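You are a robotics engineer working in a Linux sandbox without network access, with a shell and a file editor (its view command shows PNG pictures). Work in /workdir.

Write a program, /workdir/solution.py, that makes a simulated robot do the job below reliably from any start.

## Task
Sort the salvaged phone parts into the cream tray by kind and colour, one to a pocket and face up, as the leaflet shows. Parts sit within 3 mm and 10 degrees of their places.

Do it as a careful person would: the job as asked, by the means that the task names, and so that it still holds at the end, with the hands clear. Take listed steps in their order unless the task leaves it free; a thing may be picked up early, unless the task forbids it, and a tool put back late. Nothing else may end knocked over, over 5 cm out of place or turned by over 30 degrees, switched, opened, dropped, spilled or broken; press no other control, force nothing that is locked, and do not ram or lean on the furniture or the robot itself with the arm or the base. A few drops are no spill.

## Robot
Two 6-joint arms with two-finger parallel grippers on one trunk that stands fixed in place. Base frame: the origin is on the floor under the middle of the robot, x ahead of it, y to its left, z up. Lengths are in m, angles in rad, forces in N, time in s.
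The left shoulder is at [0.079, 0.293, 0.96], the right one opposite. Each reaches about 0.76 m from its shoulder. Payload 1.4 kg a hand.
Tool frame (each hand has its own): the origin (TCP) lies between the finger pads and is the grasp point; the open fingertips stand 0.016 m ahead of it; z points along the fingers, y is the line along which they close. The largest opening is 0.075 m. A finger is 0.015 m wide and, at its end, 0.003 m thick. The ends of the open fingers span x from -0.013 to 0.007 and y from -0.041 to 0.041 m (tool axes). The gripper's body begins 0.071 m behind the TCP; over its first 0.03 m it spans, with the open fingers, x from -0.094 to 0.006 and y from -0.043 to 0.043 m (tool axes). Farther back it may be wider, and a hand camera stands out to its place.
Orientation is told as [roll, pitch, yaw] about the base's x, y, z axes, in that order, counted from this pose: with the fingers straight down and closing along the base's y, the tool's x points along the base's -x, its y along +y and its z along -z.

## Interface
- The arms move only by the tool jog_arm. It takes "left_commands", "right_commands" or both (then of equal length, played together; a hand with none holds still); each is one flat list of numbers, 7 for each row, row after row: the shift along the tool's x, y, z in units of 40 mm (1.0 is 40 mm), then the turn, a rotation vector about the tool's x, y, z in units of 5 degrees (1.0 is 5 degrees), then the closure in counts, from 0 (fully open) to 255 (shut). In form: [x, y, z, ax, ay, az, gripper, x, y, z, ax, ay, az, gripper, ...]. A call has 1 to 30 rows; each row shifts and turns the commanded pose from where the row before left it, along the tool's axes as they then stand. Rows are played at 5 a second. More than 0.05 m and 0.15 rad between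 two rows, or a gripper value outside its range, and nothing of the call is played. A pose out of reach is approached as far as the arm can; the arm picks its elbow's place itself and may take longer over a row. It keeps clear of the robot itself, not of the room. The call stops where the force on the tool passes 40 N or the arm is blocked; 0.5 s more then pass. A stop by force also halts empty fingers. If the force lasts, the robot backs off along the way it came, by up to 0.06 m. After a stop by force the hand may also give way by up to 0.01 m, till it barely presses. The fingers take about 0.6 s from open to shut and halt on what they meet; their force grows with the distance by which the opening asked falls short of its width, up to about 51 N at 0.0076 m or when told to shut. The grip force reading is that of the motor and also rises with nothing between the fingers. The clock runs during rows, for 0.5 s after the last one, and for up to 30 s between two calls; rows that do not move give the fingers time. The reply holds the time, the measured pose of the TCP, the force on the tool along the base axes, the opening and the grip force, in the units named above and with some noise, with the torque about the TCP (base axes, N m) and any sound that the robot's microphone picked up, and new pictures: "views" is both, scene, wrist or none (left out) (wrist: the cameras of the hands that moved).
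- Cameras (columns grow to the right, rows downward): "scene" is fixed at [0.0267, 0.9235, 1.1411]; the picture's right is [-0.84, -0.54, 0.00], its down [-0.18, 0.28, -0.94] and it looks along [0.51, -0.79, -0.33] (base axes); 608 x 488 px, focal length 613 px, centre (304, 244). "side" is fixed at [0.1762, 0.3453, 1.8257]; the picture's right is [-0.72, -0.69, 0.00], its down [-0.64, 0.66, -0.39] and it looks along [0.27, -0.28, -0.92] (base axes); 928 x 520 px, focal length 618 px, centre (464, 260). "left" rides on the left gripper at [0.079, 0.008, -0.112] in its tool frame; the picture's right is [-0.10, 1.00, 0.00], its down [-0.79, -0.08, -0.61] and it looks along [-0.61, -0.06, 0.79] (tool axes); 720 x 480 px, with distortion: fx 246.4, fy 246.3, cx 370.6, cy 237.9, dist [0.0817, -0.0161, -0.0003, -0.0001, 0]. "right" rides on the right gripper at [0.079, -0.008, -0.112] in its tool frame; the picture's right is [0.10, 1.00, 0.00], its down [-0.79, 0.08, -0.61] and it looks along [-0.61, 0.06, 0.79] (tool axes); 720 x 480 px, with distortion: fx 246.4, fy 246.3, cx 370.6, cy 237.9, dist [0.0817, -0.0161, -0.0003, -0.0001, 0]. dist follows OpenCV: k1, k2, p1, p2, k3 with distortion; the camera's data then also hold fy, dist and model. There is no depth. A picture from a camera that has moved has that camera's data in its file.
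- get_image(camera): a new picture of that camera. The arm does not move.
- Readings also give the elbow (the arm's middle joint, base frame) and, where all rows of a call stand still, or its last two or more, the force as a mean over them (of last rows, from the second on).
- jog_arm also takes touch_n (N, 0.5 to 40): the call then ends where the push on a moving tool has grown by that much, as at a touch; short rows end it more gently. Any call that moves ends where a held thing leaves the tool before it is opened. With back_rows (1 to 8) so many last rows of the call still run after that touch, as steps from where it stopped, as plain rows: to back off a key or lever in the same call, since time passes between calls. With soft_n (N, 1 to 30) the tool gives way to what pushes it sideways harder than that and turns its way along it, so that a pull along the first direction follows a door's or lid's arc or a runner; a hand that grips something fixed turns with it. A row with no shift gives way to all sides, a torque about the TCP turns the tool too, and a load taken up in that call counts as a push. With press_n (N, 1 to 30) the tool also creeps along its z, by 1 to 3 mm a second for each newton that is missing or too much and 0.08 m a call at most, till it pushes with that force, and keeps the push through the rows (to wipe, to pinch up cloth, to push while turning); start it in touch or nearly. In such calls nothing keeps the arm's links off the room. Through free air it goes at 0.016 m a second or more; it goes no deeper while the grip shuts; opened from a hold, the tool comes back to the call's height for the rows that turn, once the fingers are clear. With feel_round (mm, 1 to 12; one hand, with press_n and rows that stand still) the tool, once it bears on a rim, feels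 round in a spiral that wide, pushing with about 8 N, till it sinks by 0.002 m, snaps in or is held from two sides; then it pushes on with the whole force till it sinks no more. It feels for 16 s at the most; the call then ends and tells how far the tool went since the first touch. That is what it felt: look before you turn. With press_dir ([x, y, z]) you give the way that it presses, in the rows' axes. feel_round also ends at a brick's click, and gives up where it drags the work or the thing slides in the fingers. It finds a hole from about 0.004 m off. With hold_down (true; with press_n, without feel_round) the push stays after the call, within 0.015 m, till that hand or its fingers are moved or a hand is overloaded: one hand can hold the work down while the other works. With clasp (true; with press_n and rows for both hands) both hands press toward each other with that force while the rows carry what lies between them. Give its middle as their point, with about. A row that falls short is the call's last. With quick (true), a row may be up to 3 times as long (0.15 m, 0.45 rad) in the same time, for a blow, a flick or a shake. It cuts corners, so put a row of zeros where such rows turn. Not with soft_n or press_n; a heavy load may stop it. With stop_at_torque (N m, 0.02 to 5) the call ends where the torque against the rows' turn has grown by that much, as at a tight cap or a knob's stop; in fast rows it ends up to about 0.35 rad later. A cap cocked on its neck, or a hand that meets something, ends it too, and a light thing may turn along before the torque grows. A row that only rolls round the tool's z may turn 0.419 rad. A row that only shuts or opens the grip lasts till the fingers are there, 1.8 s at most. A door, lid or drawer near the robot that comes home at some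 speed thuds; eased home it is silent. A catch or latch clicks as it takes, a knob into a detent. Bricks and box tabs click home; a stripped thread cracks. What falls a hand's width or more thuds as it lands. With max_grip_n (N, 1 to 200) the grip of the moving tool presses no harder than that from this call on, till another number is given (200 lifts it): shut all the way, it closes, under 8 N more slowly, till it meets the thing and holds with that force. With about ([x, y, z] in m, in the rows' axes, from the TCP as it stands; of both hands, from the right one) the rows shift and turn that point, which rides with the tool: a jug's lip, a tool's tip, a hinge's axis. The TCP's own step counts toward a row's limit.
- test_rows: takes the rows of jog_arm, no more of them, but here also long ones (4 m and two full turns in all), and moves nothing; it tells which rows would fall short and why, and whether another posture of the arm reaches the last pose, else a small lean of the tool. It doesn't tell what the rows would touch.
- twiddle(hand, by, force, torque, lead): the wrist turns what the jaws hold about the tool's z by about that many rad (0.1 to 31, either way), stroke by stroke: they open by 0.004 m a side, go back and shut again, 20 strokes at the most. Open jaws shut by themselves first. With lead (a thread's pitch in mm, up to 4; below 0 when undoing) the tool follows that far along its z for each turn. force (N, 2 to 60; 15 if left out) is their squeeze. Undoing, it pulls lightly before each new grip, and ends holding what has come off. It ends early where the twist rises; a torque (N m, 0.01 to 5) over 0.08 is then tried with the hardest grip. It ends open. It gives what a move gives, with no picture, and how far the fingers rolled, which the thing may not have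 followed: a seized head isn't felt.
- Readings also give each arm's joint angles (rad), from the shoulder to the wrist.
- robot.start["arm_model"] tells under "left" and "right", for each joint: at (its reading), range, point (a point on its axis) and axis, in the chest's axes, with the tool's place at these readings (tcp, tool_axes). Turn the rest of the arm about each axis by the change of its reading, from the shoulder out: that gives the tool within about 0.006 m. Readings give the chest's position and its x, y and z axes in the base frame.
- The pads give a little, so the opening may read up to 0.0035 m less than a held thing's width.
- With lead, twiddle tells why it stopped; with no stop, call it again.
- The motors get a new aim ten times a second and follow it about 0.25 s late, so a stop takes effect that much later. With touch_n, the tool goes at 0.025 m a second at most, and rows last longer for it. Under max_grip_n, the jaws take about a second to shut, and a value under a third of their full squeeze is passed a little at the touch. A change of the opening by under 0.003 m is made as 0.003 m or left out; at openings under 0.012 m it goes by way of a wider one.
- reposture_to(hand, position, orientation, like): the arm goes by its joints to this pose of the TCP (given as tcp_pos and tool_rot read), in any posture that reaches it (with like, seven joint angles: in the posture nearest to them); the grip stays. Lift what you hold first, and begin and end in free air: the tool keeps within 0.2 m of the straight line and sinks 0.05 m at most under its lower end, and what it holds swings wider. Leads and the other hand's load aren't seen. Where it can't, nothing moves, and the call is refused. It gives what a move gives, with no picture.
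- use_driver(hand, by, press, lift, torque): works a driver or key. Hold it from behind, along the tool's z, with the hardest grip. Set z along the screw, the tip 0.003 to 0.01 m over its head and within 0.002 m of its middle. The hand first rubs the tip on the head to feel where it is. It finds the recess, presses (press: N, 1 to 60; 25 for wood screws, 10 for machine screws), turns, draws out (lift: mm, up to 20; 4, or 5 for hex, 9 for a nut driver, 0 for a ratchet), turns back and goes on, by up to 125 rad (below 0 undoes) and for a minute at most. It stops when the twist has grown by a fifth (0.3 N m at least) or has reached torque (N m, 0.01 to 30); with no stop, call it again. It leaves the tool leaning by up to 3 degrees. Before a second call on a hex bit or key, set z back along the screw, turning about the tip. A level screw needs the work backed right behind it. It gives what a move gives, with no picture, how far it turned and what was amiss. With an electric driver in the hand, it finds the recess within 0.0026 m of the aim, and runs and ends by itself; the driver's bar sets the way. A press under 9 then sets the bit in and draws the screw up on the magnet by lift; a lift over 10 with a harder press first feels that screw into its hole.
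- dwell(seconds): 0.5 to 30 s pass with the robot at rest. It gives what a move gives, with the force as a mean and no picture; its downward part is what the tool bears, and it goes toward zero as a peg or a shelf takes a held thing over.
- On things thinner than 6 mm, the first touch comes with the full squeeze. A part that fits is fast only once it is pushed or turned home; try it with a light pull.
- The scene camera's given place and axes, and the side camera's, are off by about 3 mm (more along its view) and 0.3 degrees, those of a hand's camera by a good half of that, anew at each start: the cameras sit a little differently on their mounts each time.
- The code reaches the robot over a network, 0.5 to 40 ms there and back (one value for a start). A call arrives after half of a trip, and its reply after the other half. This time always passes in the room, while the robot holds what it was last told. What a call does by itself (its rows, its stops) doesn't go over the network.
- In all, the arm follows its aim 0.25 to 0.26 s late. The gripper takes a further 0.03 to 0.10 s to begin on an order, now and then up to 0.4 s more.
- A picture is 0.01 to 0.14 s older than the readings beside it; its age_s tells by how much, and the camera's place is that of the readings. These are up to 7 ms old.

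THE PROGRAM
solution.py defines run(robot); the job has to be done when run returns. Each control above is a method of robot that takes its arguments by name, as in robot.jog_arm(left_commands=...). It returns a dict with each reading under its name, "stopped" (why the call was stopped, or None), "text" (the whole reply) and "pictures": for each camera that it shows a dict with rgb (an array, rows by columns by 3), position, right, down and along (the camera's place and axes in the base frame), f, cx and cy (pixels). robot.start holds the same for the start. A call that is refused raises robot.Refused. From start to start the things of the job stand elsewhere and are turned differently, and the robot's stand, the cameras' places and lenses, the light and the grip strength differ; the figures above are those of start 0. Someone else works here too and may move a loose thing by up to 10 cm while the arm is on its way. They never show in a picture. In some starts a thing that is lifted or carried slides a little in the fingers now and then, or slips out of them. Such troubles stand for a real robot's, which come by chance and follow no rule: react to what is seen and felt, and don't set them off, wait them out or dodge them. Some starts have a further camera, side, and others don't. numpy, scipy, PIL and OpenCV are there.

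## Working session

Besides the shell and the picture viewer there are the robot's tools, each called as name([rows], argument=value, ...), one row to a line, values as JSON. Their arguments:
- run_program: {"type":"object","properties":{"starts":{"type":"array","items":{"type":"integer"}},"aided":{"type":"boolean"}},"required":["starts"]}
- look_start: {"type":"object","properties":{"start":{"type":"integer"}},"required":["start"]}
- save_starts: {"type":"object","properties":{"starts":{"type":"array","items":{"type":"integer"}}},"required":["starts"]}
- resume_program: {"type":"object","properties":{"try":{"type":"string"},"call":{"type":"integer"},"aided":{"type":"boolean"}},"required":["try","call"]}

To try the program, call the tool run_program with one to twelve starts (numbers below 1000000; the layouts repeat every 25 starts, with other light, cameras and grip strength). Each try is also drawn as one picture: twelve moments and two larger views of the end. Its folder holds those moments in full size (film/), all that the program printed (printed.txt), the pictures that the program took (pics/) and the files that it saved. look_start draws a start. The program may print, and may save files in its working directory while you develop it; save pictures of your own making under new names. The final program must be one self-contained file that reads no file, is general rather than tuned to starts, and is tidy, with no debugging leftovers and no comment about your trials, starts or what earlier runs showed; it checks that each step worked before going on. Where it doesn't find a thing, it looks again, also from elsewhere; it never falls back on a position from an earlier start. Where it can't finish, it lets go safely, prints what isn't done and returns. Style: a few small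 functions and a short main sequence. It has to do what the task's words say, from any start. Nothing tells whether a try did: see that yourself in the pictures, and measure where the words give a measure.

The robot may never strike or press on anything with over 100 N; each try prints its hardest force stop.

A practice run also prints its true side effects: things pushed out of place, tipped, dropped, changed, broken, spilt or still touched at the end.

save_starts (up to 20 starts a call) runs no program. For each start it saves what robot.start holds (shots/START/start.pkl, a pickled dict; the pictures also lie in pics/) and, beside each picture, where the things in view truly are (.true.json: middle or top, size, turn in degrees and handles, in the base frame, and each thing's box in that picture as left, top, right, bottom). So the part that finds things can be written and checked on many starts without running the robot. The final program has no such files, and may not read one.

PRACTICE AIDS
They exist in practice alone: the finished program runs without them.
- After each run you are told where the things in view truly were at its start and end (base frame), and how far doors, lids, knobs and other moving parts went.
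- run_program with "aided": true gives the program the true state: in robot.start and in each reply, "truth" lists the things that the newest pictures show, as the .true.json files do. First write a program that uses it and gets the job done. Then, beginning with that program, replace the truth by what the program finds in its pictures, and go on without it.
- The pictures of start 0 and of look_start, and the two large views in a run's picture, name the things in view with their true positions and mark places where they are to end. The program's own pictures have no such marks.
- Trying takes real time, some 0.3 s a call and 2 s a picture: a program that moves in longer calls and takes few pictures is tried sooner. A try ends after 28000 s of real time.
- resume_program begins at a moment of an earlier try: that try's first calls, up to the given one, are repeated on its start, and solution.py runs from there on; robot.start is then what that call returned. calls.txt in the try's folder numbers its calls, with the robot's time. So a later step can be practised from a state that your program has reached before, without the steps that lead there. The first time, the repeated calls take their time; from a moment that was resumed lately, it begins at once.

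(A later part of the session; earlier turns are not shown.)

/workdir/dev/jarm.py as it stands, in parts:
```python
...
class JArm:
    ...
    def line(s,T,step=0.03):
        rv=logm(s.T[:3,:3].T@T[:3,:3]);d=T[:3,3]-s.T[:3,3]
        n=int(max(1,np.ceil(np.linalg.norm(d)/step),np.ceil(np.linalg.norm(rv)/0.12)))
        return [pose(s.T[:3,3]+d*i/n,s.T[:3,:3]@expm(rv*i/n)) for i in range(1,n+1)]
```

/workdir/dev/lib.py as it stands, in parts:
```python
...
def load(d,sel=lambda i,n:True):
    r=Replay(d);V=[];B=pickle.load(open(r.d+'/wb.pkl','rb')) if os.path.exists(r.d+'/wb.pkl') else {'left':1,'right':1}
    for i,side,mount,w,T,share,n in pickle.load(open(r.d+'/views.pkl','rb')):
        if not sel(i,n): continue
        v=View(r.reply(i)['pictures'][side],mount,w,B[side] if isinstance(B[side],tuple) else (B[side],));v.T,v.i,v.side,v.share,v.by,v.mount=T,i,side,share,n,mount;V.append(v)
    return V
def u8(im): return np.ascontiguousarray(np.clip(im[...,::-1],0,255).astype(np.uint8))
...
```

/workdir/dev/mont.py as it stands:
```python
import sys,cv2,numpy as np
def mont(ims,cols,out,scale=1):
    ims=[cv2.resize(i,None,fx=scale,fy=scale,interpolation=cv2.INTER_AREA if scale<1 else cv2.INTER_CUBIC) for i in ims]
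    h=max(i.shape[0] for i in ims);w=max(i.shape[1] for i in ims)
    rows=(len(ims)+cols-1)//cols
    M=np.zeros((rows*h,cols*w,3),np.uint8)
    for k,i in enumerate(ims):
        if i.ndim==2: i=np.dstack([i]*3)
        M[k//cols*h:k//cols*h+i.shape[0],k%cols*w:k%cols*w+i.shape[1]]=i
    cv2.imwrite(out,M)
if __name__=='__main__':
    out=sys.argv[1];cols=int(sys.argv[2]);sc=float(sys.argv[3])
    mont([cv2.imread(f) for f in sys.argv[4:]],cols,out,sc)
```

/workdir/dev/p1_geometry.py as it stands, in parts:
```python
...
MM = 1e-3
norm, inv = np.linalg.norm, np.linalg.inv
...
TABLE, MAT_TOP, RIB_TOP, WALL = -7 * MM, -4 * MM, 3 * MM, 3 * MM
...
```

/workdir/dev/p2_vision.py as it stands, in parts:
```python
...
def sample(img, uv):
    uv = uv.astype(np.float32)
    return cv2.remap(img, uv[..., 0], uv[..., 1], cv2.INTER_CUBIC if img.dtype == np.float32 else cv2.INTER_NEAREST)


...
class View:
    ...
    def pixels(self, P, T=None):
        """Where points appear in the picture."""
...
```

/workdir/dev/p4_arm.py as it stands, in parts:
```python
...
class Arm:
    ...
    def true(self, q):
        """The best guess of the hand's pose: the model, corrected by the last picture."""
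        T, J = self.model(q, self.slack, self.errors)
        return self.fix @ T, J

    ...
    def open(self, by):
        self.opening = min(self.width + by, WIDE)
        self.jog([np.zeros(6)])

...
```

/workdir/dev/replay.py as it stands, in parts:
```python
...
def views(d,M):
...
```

View /workdir/dev/m5.png

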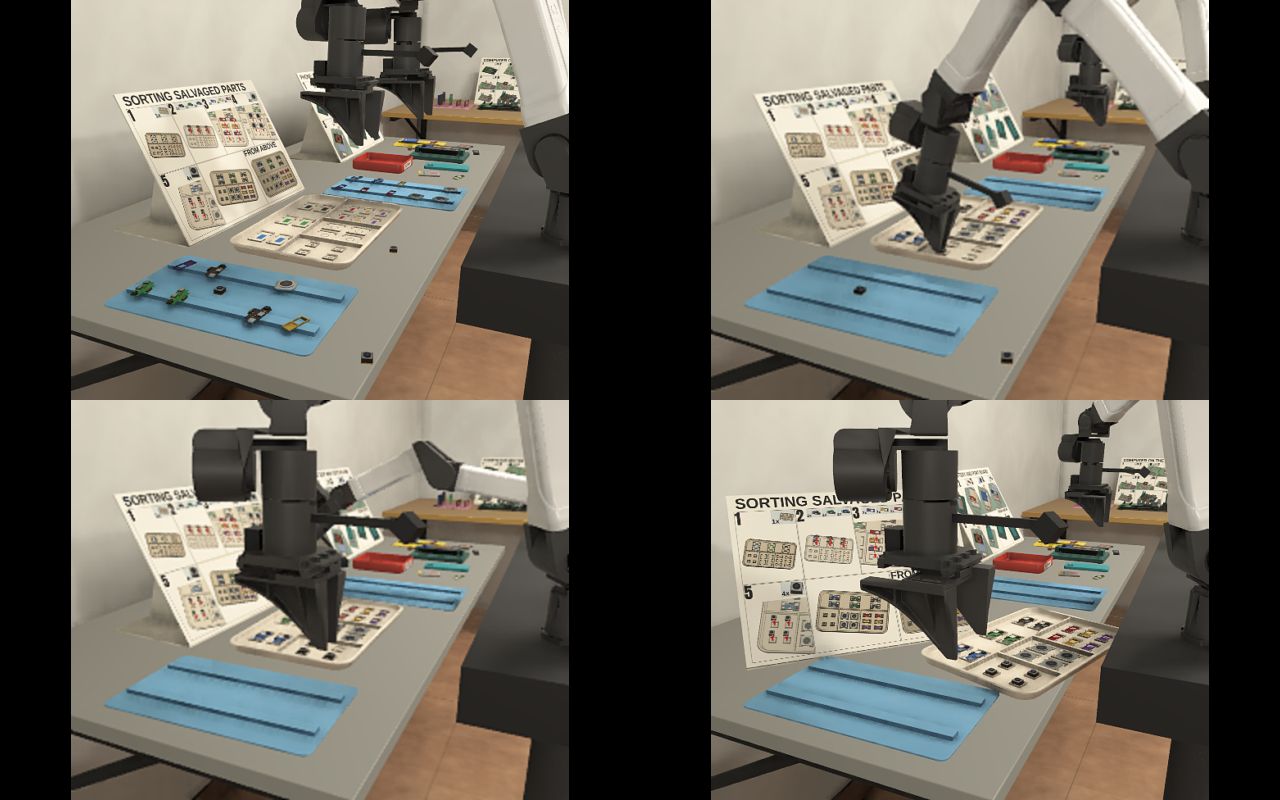

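```bash
cd /workdir/runs/053_start179; python - <<'E'
import cv2,numpy as np,json
out=[]
for f in ('689_left','692_right','705_right','727_right','750_left','752_left'):
    im=cv2.resize(cv2.imread(f'pics/{f}.png'),None,fx=.8,fy=.8);c=json.load(open(f'pics/{f}.json'))
    print(f,np.round(c['position'],3),np.round(c['along'],2),np.round(c['right'],2))
    cv2.putText(im,f,(3,16),0,.6,(0,0,255),2);out.append(im)
cv2.imwrite('/workdir/dev/m5.png',np.vstack([np.hstack(out[:3]),np.hstack(out[3:])]))
E
python - <<'E'
import json,glob
for s in (304,329,354):
    for f in glob.glob(f'/workdir/shots/{s}/pics/*scene*.true.json'):
        print(s,[ (t.get('name'),t.get('middle') or t.get('top'),t.get('size'),t.get('turn') or t.get('turned')) for t in (json.load(open(f)) if isinstance(json.load(open(f)),list) else json.load(open(f)).get('things',[])) if 'board' not in str(t.get('name')) and 'holder' not in str(t.get('name'))])
E
```

```text
689_left [0.336 0.209 0.887] [ 0.59 -0.11 -0.8 ] [ 0.16  0.99 -0.02]
692_right [ 0.606 -0.317  0.833] [ 0.73  0.68 -0.03] [-0.68  0.73 -0.1 ]
705_right [ 0.33  -0.085  0.832] [-0.04  1.   -0.02] [-0.99 -0.05 -0.11]
727_right [ 0.258 -0.033  0.828] [ 0.46  0.89 -0.01] [-0.89  0.45 -0.09]
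750_left [0.262 0.104 0.895] [ 0.59 -0.09 -0.8 ] [ 0.13  0.99 -0.02]
752_left [0.272 0.054 0.898] [ 0.5   0.32 -0.8 ] [-0.54  0.84 -0.  ]
304 [('camera bezel', None, [0.032, 0.032, 0.003], None), ('camera module', None, [0.014, 0.014, 0.008], None), ('camera bezel', None, [0.032, 0.032, 0.003], None), ('camera module', None, [0.014, 0.014, 0.008], None)]
329 [('camera bezel', None, [0.032, 0.032, 0.003], None), ('camera module', None, [0.014, 0.014, 0.008], None), ('camera bezel', None, [0.032, 0.032, 0.003], None), ('camera module', None, [0.014, 0.014, 0.008], None)]
354 [('camera bezel', None, [0.032, 0.032, 0.003], None), ('camera module', None, [0.014, 0.014, 0.008], None), ('camera bezel', None, [0.032, 0.032, 0.003], None), ('camera module', None, [0.014, 0.014, 0.008], None)]
```

View /workdir/dev/m5.png

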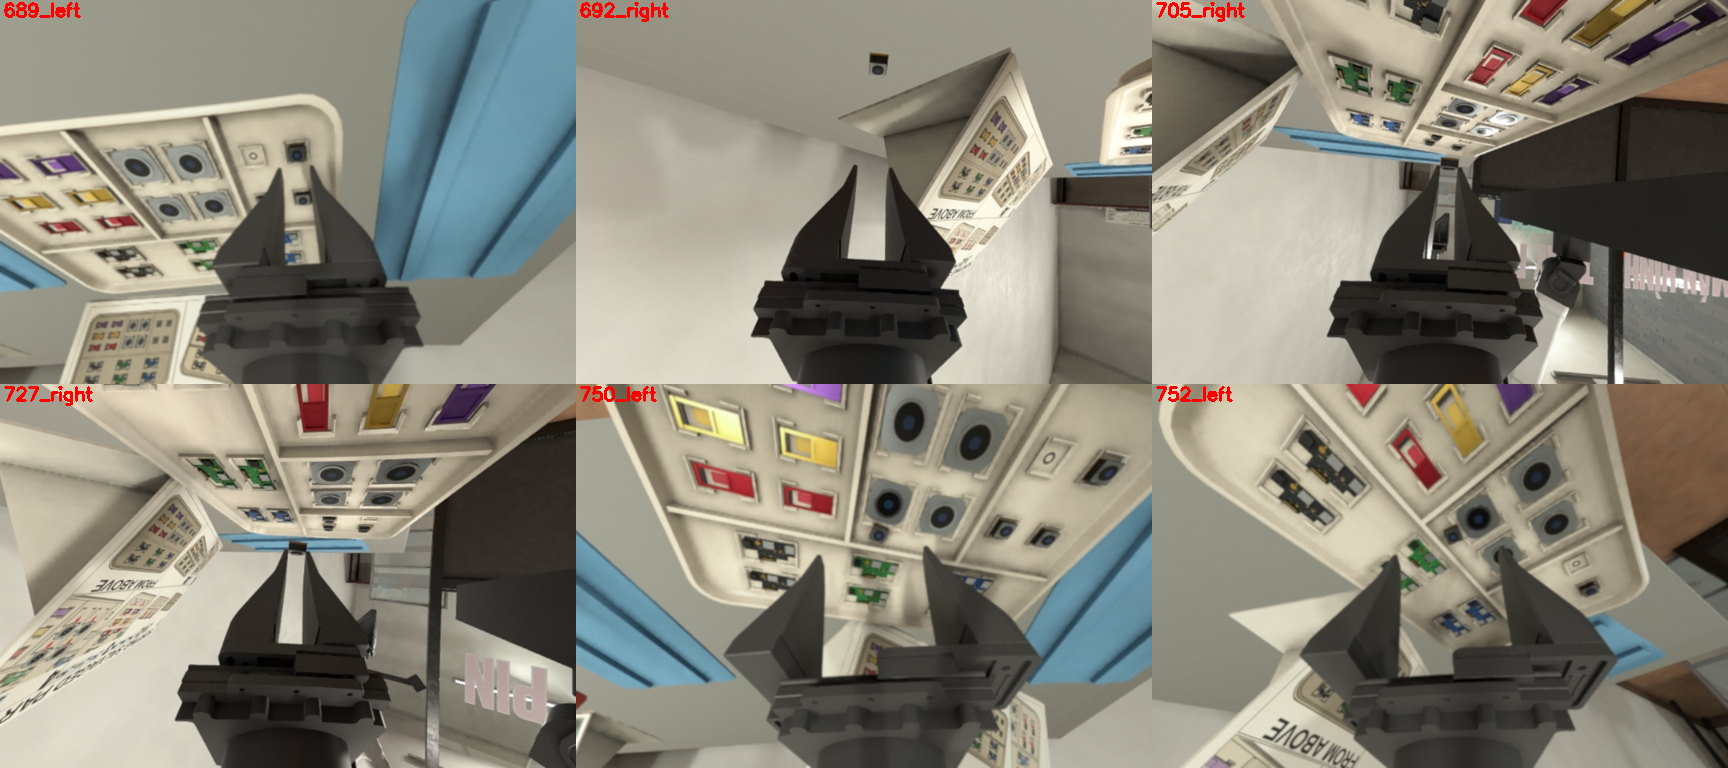

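```bash
cd /workdir/dev; cat > s15.py <<'E'
import glob,cv2,numpy as np,sys
# how far the leaflet's picture has shifted between the first and the last moment of each try
sift=cv2.SIFT_create(contrastThreshold=.02)
for d in sorted(glob.glob('../runs/'+sys.argv[1])):
    F=sorted(glob.glob(d+'/film/*.png'))
    if len(F)<12: continue
    a,b=(cv2.imread(f,0) for f in (F[0],F[-1]))
    m=np.zeros_like(a);m[60:250,72:250]=255
    (k1,d1),(k2,d2)=sift.detectAndCompute(a,m),sift.detectAndCompute(b,None)
    if d1 is None: print(d,'none');continue
    M=[x for x,y in cv2.BFMatcher().knnMatch(d1,d2,k=2) if x.distance<.7*y.distance]
    s=np.array([np.subtract(k2[x.trainIdx].pt,k1[x.queryIdx].pt) for x in M]).reshape(-1,2)
    n=np.linalg.norm(s,axis=1)
    if len(M)<12 or np.median(n)>0.8: print(d[8:],F[-1].split('_')[-1],len(k1),len(M),np.median(s,0).round(1) if len(M) else '')
E
python s15.py '0[345]*'; ls ../runs | grep -c '^0[345]'; ls ../shots | head -70 | tr '\n' ' '; ls ../shots/304/pics; python -c "
import json;print(json.load(open('/workdir/shots/304/pics/000_scene.true.json')))" | cut -c1-900
```

```text
035_start96 1546s.png 263 13 [66.3 43.3]
035_start98 3607s.png 335 130 [-19.4  -2.4]
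035_start99 3590s.png 169 20 [-0.  0.]
037_start102 1195s.png 84 5 [-0.   0.1]
041_start112 1302s.png 346 94 [-0.9  0. ]
041_start114 1296s.png 275 21 [58.3 37.5]
041_start116 1215s.png 141 6 [  1.4 -38.3]
042_start121 1406s.png 135 23 [-0.   0.5]
042_start129 1054s.png 272 12 [-23.8  14.8]
043_start114 1525s.png 275 25 [57.4 35.6]
043_start129 1269s.png 272 16 [-16.1  13.4]
044_start137 1396s.png 411 256 [-1.4  0.1]
044_start138 1268s.png 194 9 [ 0. -0.]
044_start141 1337s.png 156 8 [-0. -0.]
044_start143 1290s.png 149 22 [-0.3 -0.1]
046_start160 1477s.png 256 23 [0.1 0. ]
046_start164 1435s.png 212 10 [ 0. -0.]
052_start354 2217s.png 186 17 [-22.8   4.4]
053_start179 1280s.png 226 13 [-19.4  11.3]
053_start181 1199s.png 97 11 [-0.1 -3.3]
053_start184 1352s.png 145 24 [-0.1 19.5]
143
0 1 10 11 12 13 14 15 16 161 17 18 19 2 20 21 22 23 24 3 300 301 302 303 304 305 306 307 308 309 310 311 312 313 314 315 316 317 318 319 320 321 322 323 324 325 326 327 328 329 330 331 332 333 334 335 336 337 338 339 340 341 342 343 344 345 346 347 348 349 000_left.json
000_left.png
000_left.true.json
000_right.json
000_right.png
000_right.true.json
000_scene.json
000_scene.png
000_scene.true.json
000_side.json
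000_side.png
000_side.true.json
{'time_s': 0.0, 'things': [{'name': 'charge port board', 'centre': [0.492, -0.302, 0.732], 'size': [0.044, 0.023, 0.003], 'yaw': 78.0, 'tilt': 0, 'foot_top_z': [0.73, 0.733], 'box': [311, 201, 326, 208]}, {'name': 'charge port board', 'centre': [0.557, -0.303, 0.732], 'size': [0.044, 0.023, 0.003], 'yaw': -107.0, 'tilt': 0, 'foot_top_z': [0.73, 0.733], 'box': [285, 199, 300, 206]}, {'name': 'charge port board', 'centre': [0.545, 0.417, 0.732], 'size': [0.044, 0.023, 0.003], 'yaw': 102.0, 'tilt': 0, 'foot_top_z': [0.73, 0.733], 'box': [122, 363, 148, 387]}, {'name': 'charge port board', 'centre': [0.608, 0.419, 0.732], 'size': [0.044, 0.023, 0.003], 'yaw': 103.0, 'tilt': 0, 'foot_top_z': [0.73, 0.733], 'box': [71, 357, 98, 380]}, {'name': 'charge port board', 'centre': [0.553, 0.326, 0.732], 'size': [0.044, 0.023, 0.003], 'yaw': -82.0, 'tilt': 0, 'foot_top_z': [0.73, 0.733], 'box': [157, 
```

```bash
cd /workdir/dev; cat > s16.py <<'E'
import glob,cv2,numpy as np,sys
out=[]
for r in sys.argv[1:]:
    F=sorted(glob.glob(f'../runs/{r}/film/*.png'))
    a,b=(cv2.imread(f)[40:330,71:420] for f in (F[0],F[-1]));im=np.hstack([a,b]);cv2.putText(im,r,(3,16),0,.6,(0,0,255),2);out.append(im)
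while len(out)%2: out.append(out[0]*0)
cv2.imwrite('m1.png',np.vstack([np.hstack(out[i:i+2]) for i in range(0,len(out),2)]))
E
python s16.py 035_start96 035_start98 041_start114 041_start116 042_start129 052_start354 053_start181 053_start184
```

```text
(no output)
```

View /workdir/dev/m1.png

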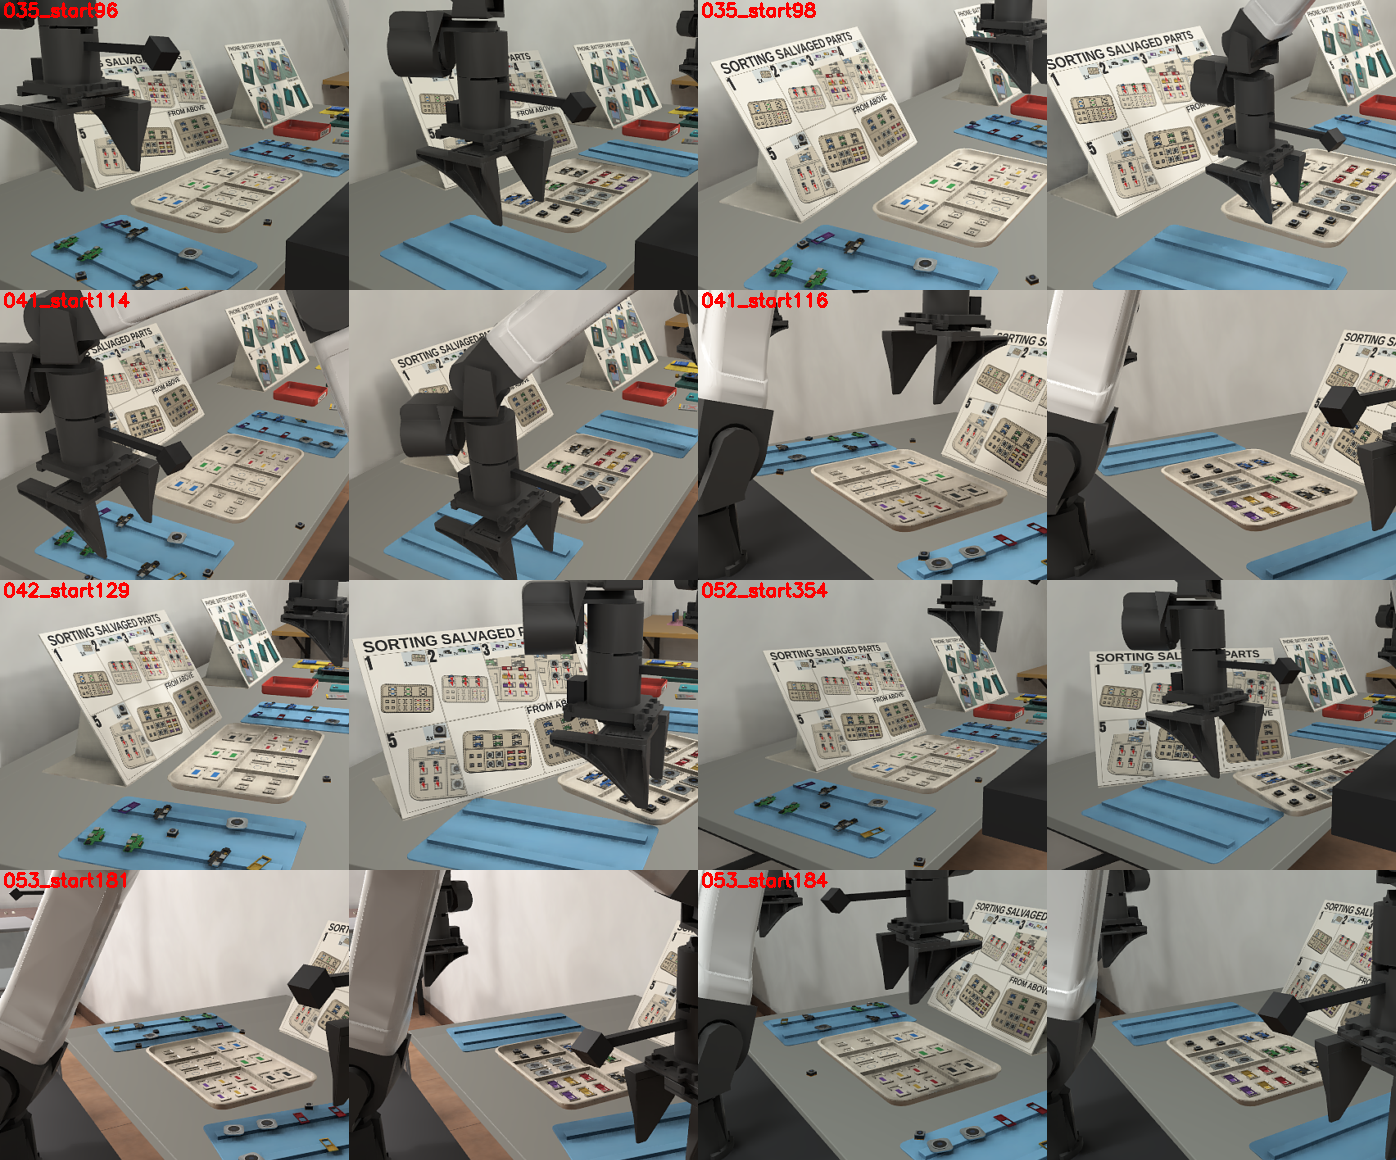

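```bash
cd /workdir/dev; python - <<'E'
import cv2,numpy as np,json
a=cv2.resize(cv2.imread('../shots/304/pics/000_scene.png'),None,fx=1.6,fy=1.6,interpolation=cv2.INTER_CUBIC)
b=cv2.imread('../shots/304/pics/000_side.png')
print(a.shape,b.shape)
o=np.zeros((a.shape[0]+b.shape[0],max(a.shape[1],b.shape[1]),3),np.uint8);o[:a.shape[0],:a.shape[1]]=a;o[a.shape[0]:,:b.shape[1]]=b
cv2.imwrite('m1.png',o)
for c in('scene','side'):print(json.load(open(f'../shots/304/pics/000_{c}.json')))
E
ls ../runs/052_start354; grep -n "mats\|base" ../runs/052_start354/notes.txt | head; cat lib.py | head -60
```

```text
(781, 973, 3) (520, 928, 3)
{'position': [0.2243, 0.9456, 1.111], 'right': [-0.9724, -0.2333, 0.0], 'down': [-0.0795, 0.3314, -0.9401], 'along': [0.2194, -0.9142, -0.3408], 'f': 604.2, 'cx': 304.0, 'cy': 244.0, 'age_s': 0.122}
{'position': [0.5829, 0.0467, 1.808], 'right': [-0.1995, 0.9799, 0.0], 'down': [0.952, 0.1939, -0.2371], 'along': [-0.2323, -0.0473, -0.9715], 'f': 564.0, 'cx': 464.0, 'cy': 260.0, 'age_s': 0.081}
calls.txt
film
film.png
locs.pkl
log.pkl
notes.txt
pics
printed.txt
scenes.pkl
solution.py
views.pkl
wb.pkl
2:25    mats {'left': array([  3.8, 310.2,  32.5])}
14:51    mats {'left': array([  3.8, 310.2,  32.5]), 'right': array([ -47., -317.,    0.])}
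510:698    base [('left', array([-482.7,  -59.4, -726.2]), np.float64(3.3018750038276337)), ('right', array([-471.7,  -63.9, -721.9]), np.float64(0.40514261640270144))]
import pickle,glob,time,sys,os
from mont import mont
from replay import Replay
exec(''.join(open(f).read() for f in sorted(glob.glob('/workdir/dev/p[0-9]_*.py'))))
np.set_printoptions(precision=1,suppress=True,linewidth=200)
def load(d,sel=lambda i,n:True):
    r=Replay(d);V=[];B=pickle.load(open(r.d+'/wb.pkl','rb')) if os.path.exists(r.d+'/wb.pkl') else {'left':1,'right':1}
    for i,side,mount,w,T,share,n in pickle.load(open(r.d+'/views.pkl','rb')):
        if not sel(i,n): continue
        v=View(r.reply(i)['pictures'][side],mount,w,B[side] if isinstance(B[side],tuple) else (B[side],));v.T,v.i,v.side,v.share,v.by,v.mount=T,i,side,share,n,mount;V.append(v)
    return V
def u8(im): return np.ascontiguousarray(np.clip(im[...,::-1],0,255).astype(np.uint8))
def stitch(V,z=.004,shape=(521,1021)):
    best=None
    for v in V:
        im,ok=v.from_above(np.array([0,0,z]),shape)
        xs,ys=((np.arange(n)-n//2)*MM for n in shape);D=v.T[:3,3]-np.stack(np.broadcast_arrays(xs[:,None],ys,z),-1)
        w=ok*D[...,2]/norm(D,axis=2)**3
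        if best is None: best,out=w,im*ok[...,None]
        m=w>best;out[m]=im[m];best=np.maximum(best,w)
    return u8(out[::-1,::-1])
def draw(im,v,E,T,c=(0,255,0),s=1):
    P=E[:,:3].copy();facing=((apply(inv(T),v.T[:3,3])-P)*np.cross(E[:,3:6],[0,0,1])).sum(1)>0;P[:,2]-=facing*E[:,6]
    for p in v.pixels(apply(T,P)): cv2.circle(im,tuple(((p+.5)*s-.5).round().astype(int)),0 if s<3 else 1,c,-1)
def crop(v,p,half=45,s=4,models=()):
    im=u8(cv2.resize(v.lens['rgb'],None,fx=s,fy=s,interpolation=cv2.INTER_CUBIC))
    for E,T,c in models: draw(im,v,E,T,c,s)
    c=v.pixels(np.asarray(p));return cv2.getRectSubPix(im,(2*half*s,)*2,(float(round(c[0]*s)),float(round(c[1]*s))))
KINDS={k.name:k for k in (BOARD,HOLDER,BEZEL,MODULE)};KINDS.update(module_back=MODULE,side=ON_ITS_SIDE,down=MODULE_BACK,board_back=BOARD_BACK,holder_back=HOLDER_BACK,bezel_back=BEZEL_BACK)
def kn(k): return next(n for n in KINDS if KINDS[n] is k)
def scene_at(d,i):
    sc=pickle.load(open(glob.glob('/workdir/runs/'+d)[0]+'/scenes.pkl','rb'))
    _,mats,tray,parts=[s for s in sc if s[0]<=i][-1];S=Scene();S.mats=mats;S.move_tray(tray);S.parts=[Part(KINDS[k],c,T,t) for k,c,T,t in parts];return S
def tilt(T): return round(float(np.degrees(np.arccos(min(1,T[2,2])))),1)
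```

View /workdir/dev/m1.png

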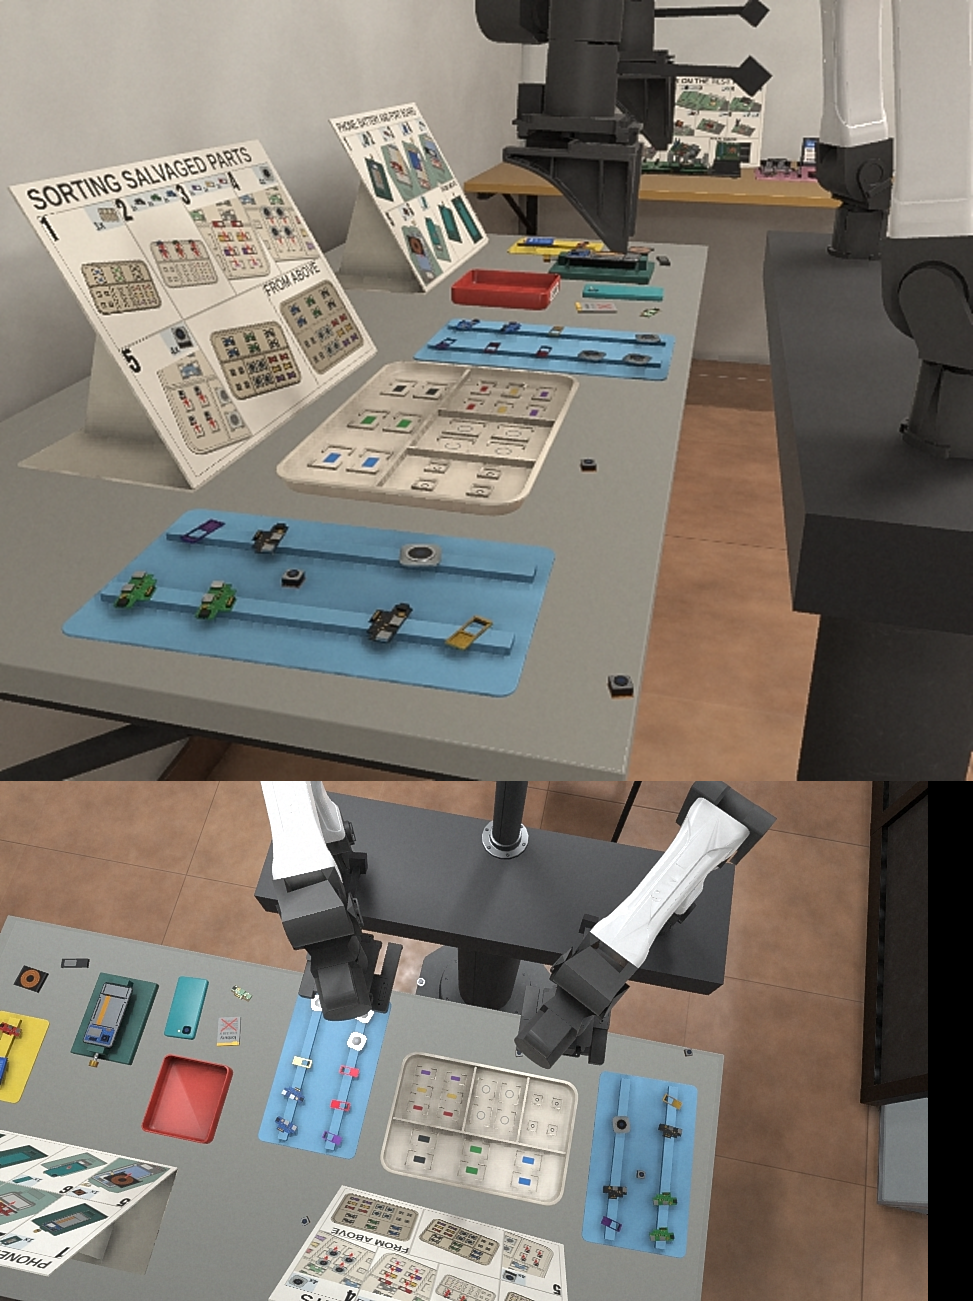

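```bash
cd /workdir/dev; cat > s17.py <<'E'
import json,numpy as np,cv2,glob
np.set_printoptions(precision=3,suppress=True,linewidth=200)
def cam(s,c): return json.load(open(f'../shots/{s}/pics/000_{c}.json'))
def ray(c,u,v): return np.array(c['along'])+np.array(c['right'])*(u-c['cx'])/c['f']+np.array(c['down'])*(v-c['cy'])/c['f']
def onz(c,u,v,z=.72): r=ray(c,u,v);p=np.array(c['position']);return p+r*(z-p[2])/r[2]
def ony(c,u,v,y): r=ray(c,u,v);p=np.array(c['position']);return p+r*(y-p[1])/r[1]
c,d=cam(304,'scene'),cam(304,'side')
bl,br=onz(c,194/1.6,488/1.6),onz(c,377/1.6,353/1.6)
print('bottom',bl,br,'side',onz(d,563,1243-781),onz(d,342,1186-781))
tl,tr=ony(c,9/1.6,186/1.6,bl[1]),ony(c,257/1.6,141/1.6,br[1]);print('top',tl,tr)
print('foot',onz(c,19/1.6,465/1.6))
print('tray',[onz(d,u,v-781,.737) for u,v in((405,1050),(581,1083),(560,1208),(378,1170))])
print('other leaflet',onz(d,177,1168-781),onz(c,424/1.6,291/1.6),onz(c,488/1.6,245/1.6))
# features on the leaflet in 304, found again in other starts
sift=cv2.SIFT_create(contrastThreshold=.02)
n=np.cross(br-bl,tl-bl);n/=np.linalg.norm(n)
F=[]
for cc,name,poly in((c,'scene',np.array([(194,488),(377,353),(257,141),(9,186)])/1.6),(d,'side',np.array([(563,462),(342,405),(275,519),(566,519)]))):
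    a=cv2.imread(f'../shots/304/pics/000_{name}.png',0);a=cv2.resize(a,None,fx=2,fy=2);m=np.zeros_like(a);cv2.fillPoly(m,[(poly*2).astype(np.int32)],255)
    k,D=sift.detectAndCompute(a,m)
    for kk,dd in zip(k,D):
        r=ray(cc,kk.pt[0]/2-.25,kk.pt[1]/2-.25);p=np.array(cc['position']);F.append((p+r*((bl-p)@n)/(r@n),dd))
P=np.array([f[0] for f in F]);D0=np.array([f[1] for f in F])
from scipy.optimize import least_squares
for s in range(300,325):
    T=json.load(open(f'../shots/{s}/pics/000_scene.true.json'))
    A=[]
    for name in('scene','side'):
        try: cc=cam(s,name)
        except FileNotFoundError: continue
        a=cv2.resize(cv2.imread(f'../shots/{s}/pics/000_{name}.png',0),None,fx=2,fy=2);k,D=sift.detectAndCompute(a,None)
        for x,y in cv2.BFMatcher().knnMatch(D0,D,k=2):
            if x.distance<.75*y.distance: A.append((P[x.queryIdx],np.array(k[x.trainIdx].pt)/2-.25,cc))
    mid=(bl+br)/2
    def res(x):
        R=np.array([[np.cos(x[2]),-np.sin(x[2]),0],[np.sin(x[2]),np.cos(x[2]),0],[0,0,1]]);o=[]
        for p,uv,cc in A:
            q=np.array([cc['right'],cc['down'],cc['along']])@(R@(p-mid)+[x[0],x[1],.72]-cc['position']);o.append(q[:2]/q[2]*cc['f']+[cc['cx'],cc['cy']]-uv)
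        return np.array(o)
    best=max(((np.linalg.norm(res([x,y,0]),axis=1)<14).sum(),x,y) for x in np.arange(.58,.76,.025) for y in np.arange(-.1,.22,.025)) if A else None
    if best:
        f=least_squares(lambda x:res(x).ravel(),[best[1],best[2],0],loss='cauchy',f_scale=2)
        print(s,len(A),(np.linalg.norm(res(f.x),axis=1)<3).sum(),f.x,flush=True)
E
timeout 500 python s17.py
```

```text
bottom [0.678 0.219 0.72 ] [ 0.651 -0.211  0.72 ] side [0.659 0.247 0.72 ] [ 0.641 -0.174  0.72 ]
top [0.824 0.219 0.992] [ 0.801 -0.211  0.991]
foot [0.871 0.212 0.72 ]
tray [array([ 0.367, -0.114,  0.737]), array([0.363, 0.231, 0.737]), array([0.599, 0.229, 0.737]), array([ 0.599, -0.112,  0.737])]
other leaflet [ 0.672 -0.487  0.72 ] [ 0.689 -0.549  0.72 ] [ 0.675 -0.945  0.72 ]
300 576 197 [ 0.739 -0.023  0.069]
301 586 243 [ 0.811 -0.034  0.067]
302 909 110 [0.735 0.066 0.049]
303 292 138 [0.765 0.137 0.122]
304 4741 4689 [0.665 0.004 0.   ]
305 1144 492 [0.706 0.032 0.018]
306 1148 861 [0.796 0.025 0.098]
307 927 338 [0.715 0.118 0.212]
308 242 88 [ 0.688 -0.051  0.048]
309 937 25 [0.725 0.118 0.009]
310 506 301 [ 0.747 -0.049 -0.079]
311 677 324 [0.681 0.138 0.023]
312 660 358 [0.642 0.121 0.071]
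313 515 41 [ 0.733 -0.031  0.05 ]
314 944 565 [ 0.755 -0.081  0.109]
315 718 177 [0.697 0.153 0.132]
316 601 164 [ 0.657 -0.028  0.081]
317 378 95 [ 0.734 -0.053  0.051]
318 984 161 [0.665 0.028 0.176]
319 1249 366 [0.688 0.068 0.072]
320 557 204 [0.757 0.067 0.039]
321 796 175 [ 0.71  -0.06  -0.134]
322 865 101 [ 0.738  0.038 -0.021]
323 991 9 [0.674 0.117 0.134]
324 899 535 [0.764 0.053 0.034]
```

```bash
cd /workdir/dev; cat > s18.py <<'E'
from lib import *
runs={}
for d in sorted(glob.glob('../runs/0[45]*')):
    if os.path.exists(d+'/views.pkl') and not d[8:].startswith('051') and os.path.getsize(d+'/views.pkl')>20000: runs[int(d.split('start')[1])%25]=d[8:]
print(runs)
out=[]
for k in sorted(runs):
    V=load(runs[k],lambda i,n:i<56)
    best=None;shape=(301,801);mid=np.array([.2,0,TABLE])
    for v in V:
        xs,ys=((np.arange(n)-n//2)*MM for n in shape);P=mid+np.stack(np.broadcast_arrays(xs[:,None],ys,0),-1);D=v.T[:3,3]-P
        uv=v.pixels(P);im=sample(v.img,uv);ok=sample(v.free,uv)*((P-v.T[:3,3])@v.T[:3,2]>.03)
        w=ok*D[...,2]/norm(D,axis=2)**3
        if best is None: best,o=w,im*ok[...,None]
        m=w>best;o[m]=im[m];best=np.maximum(best,w)
    o=u8(o[::-1,::-1])
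    for x in(.15,.2): cv2.line(o,(0,int(150-(x-.2)*1e3)),(800,int(150-(x-.2)*1e3)),(0,0,255),1)
    for y in(-.25,-.2,.2,.25): cv2.line(o,(int(400-y*1e3),0),(int(400-y*1e3),300),(0,0,255),1)
    o=cv2.resize(o[50:],None,fx=.6,fy=.6,interpolation=cv2.INTER_AREA);cv2.putText(o,f'{k} {runs[k]}',(3,16),0,.5,(0,255,255),2);out.append(o)
while len(out)%3: out.append(out[0]*0)
cv2.imwrite('m1.png',np.vstack([np.hstack(out[i:i+3]) for i in range(0,len(out),3)]))
E
timeout 550 python s18.py
```

```text
{7: '044_start132', 8: '052_start333', 9: '044_start134', 10: '044_start135', 11: '052_start336', 12: '052_start312', 13: '044_start138', 14: '044_start139', 15: '044_start140', 16: '044_start141', 17: '052_start317', 18: '044_start143', 19: '044_start144', 20: '052_start170', 21: '052_start171', 22: '052_start322', 23: '045_start148', 0: '045_start150', 2: '045_start152', 3: '045_start153', 4: '052_start354', 5: '052_start305', 6: '045_start156', 1: '043_start151', 24: '045_start199'}
```

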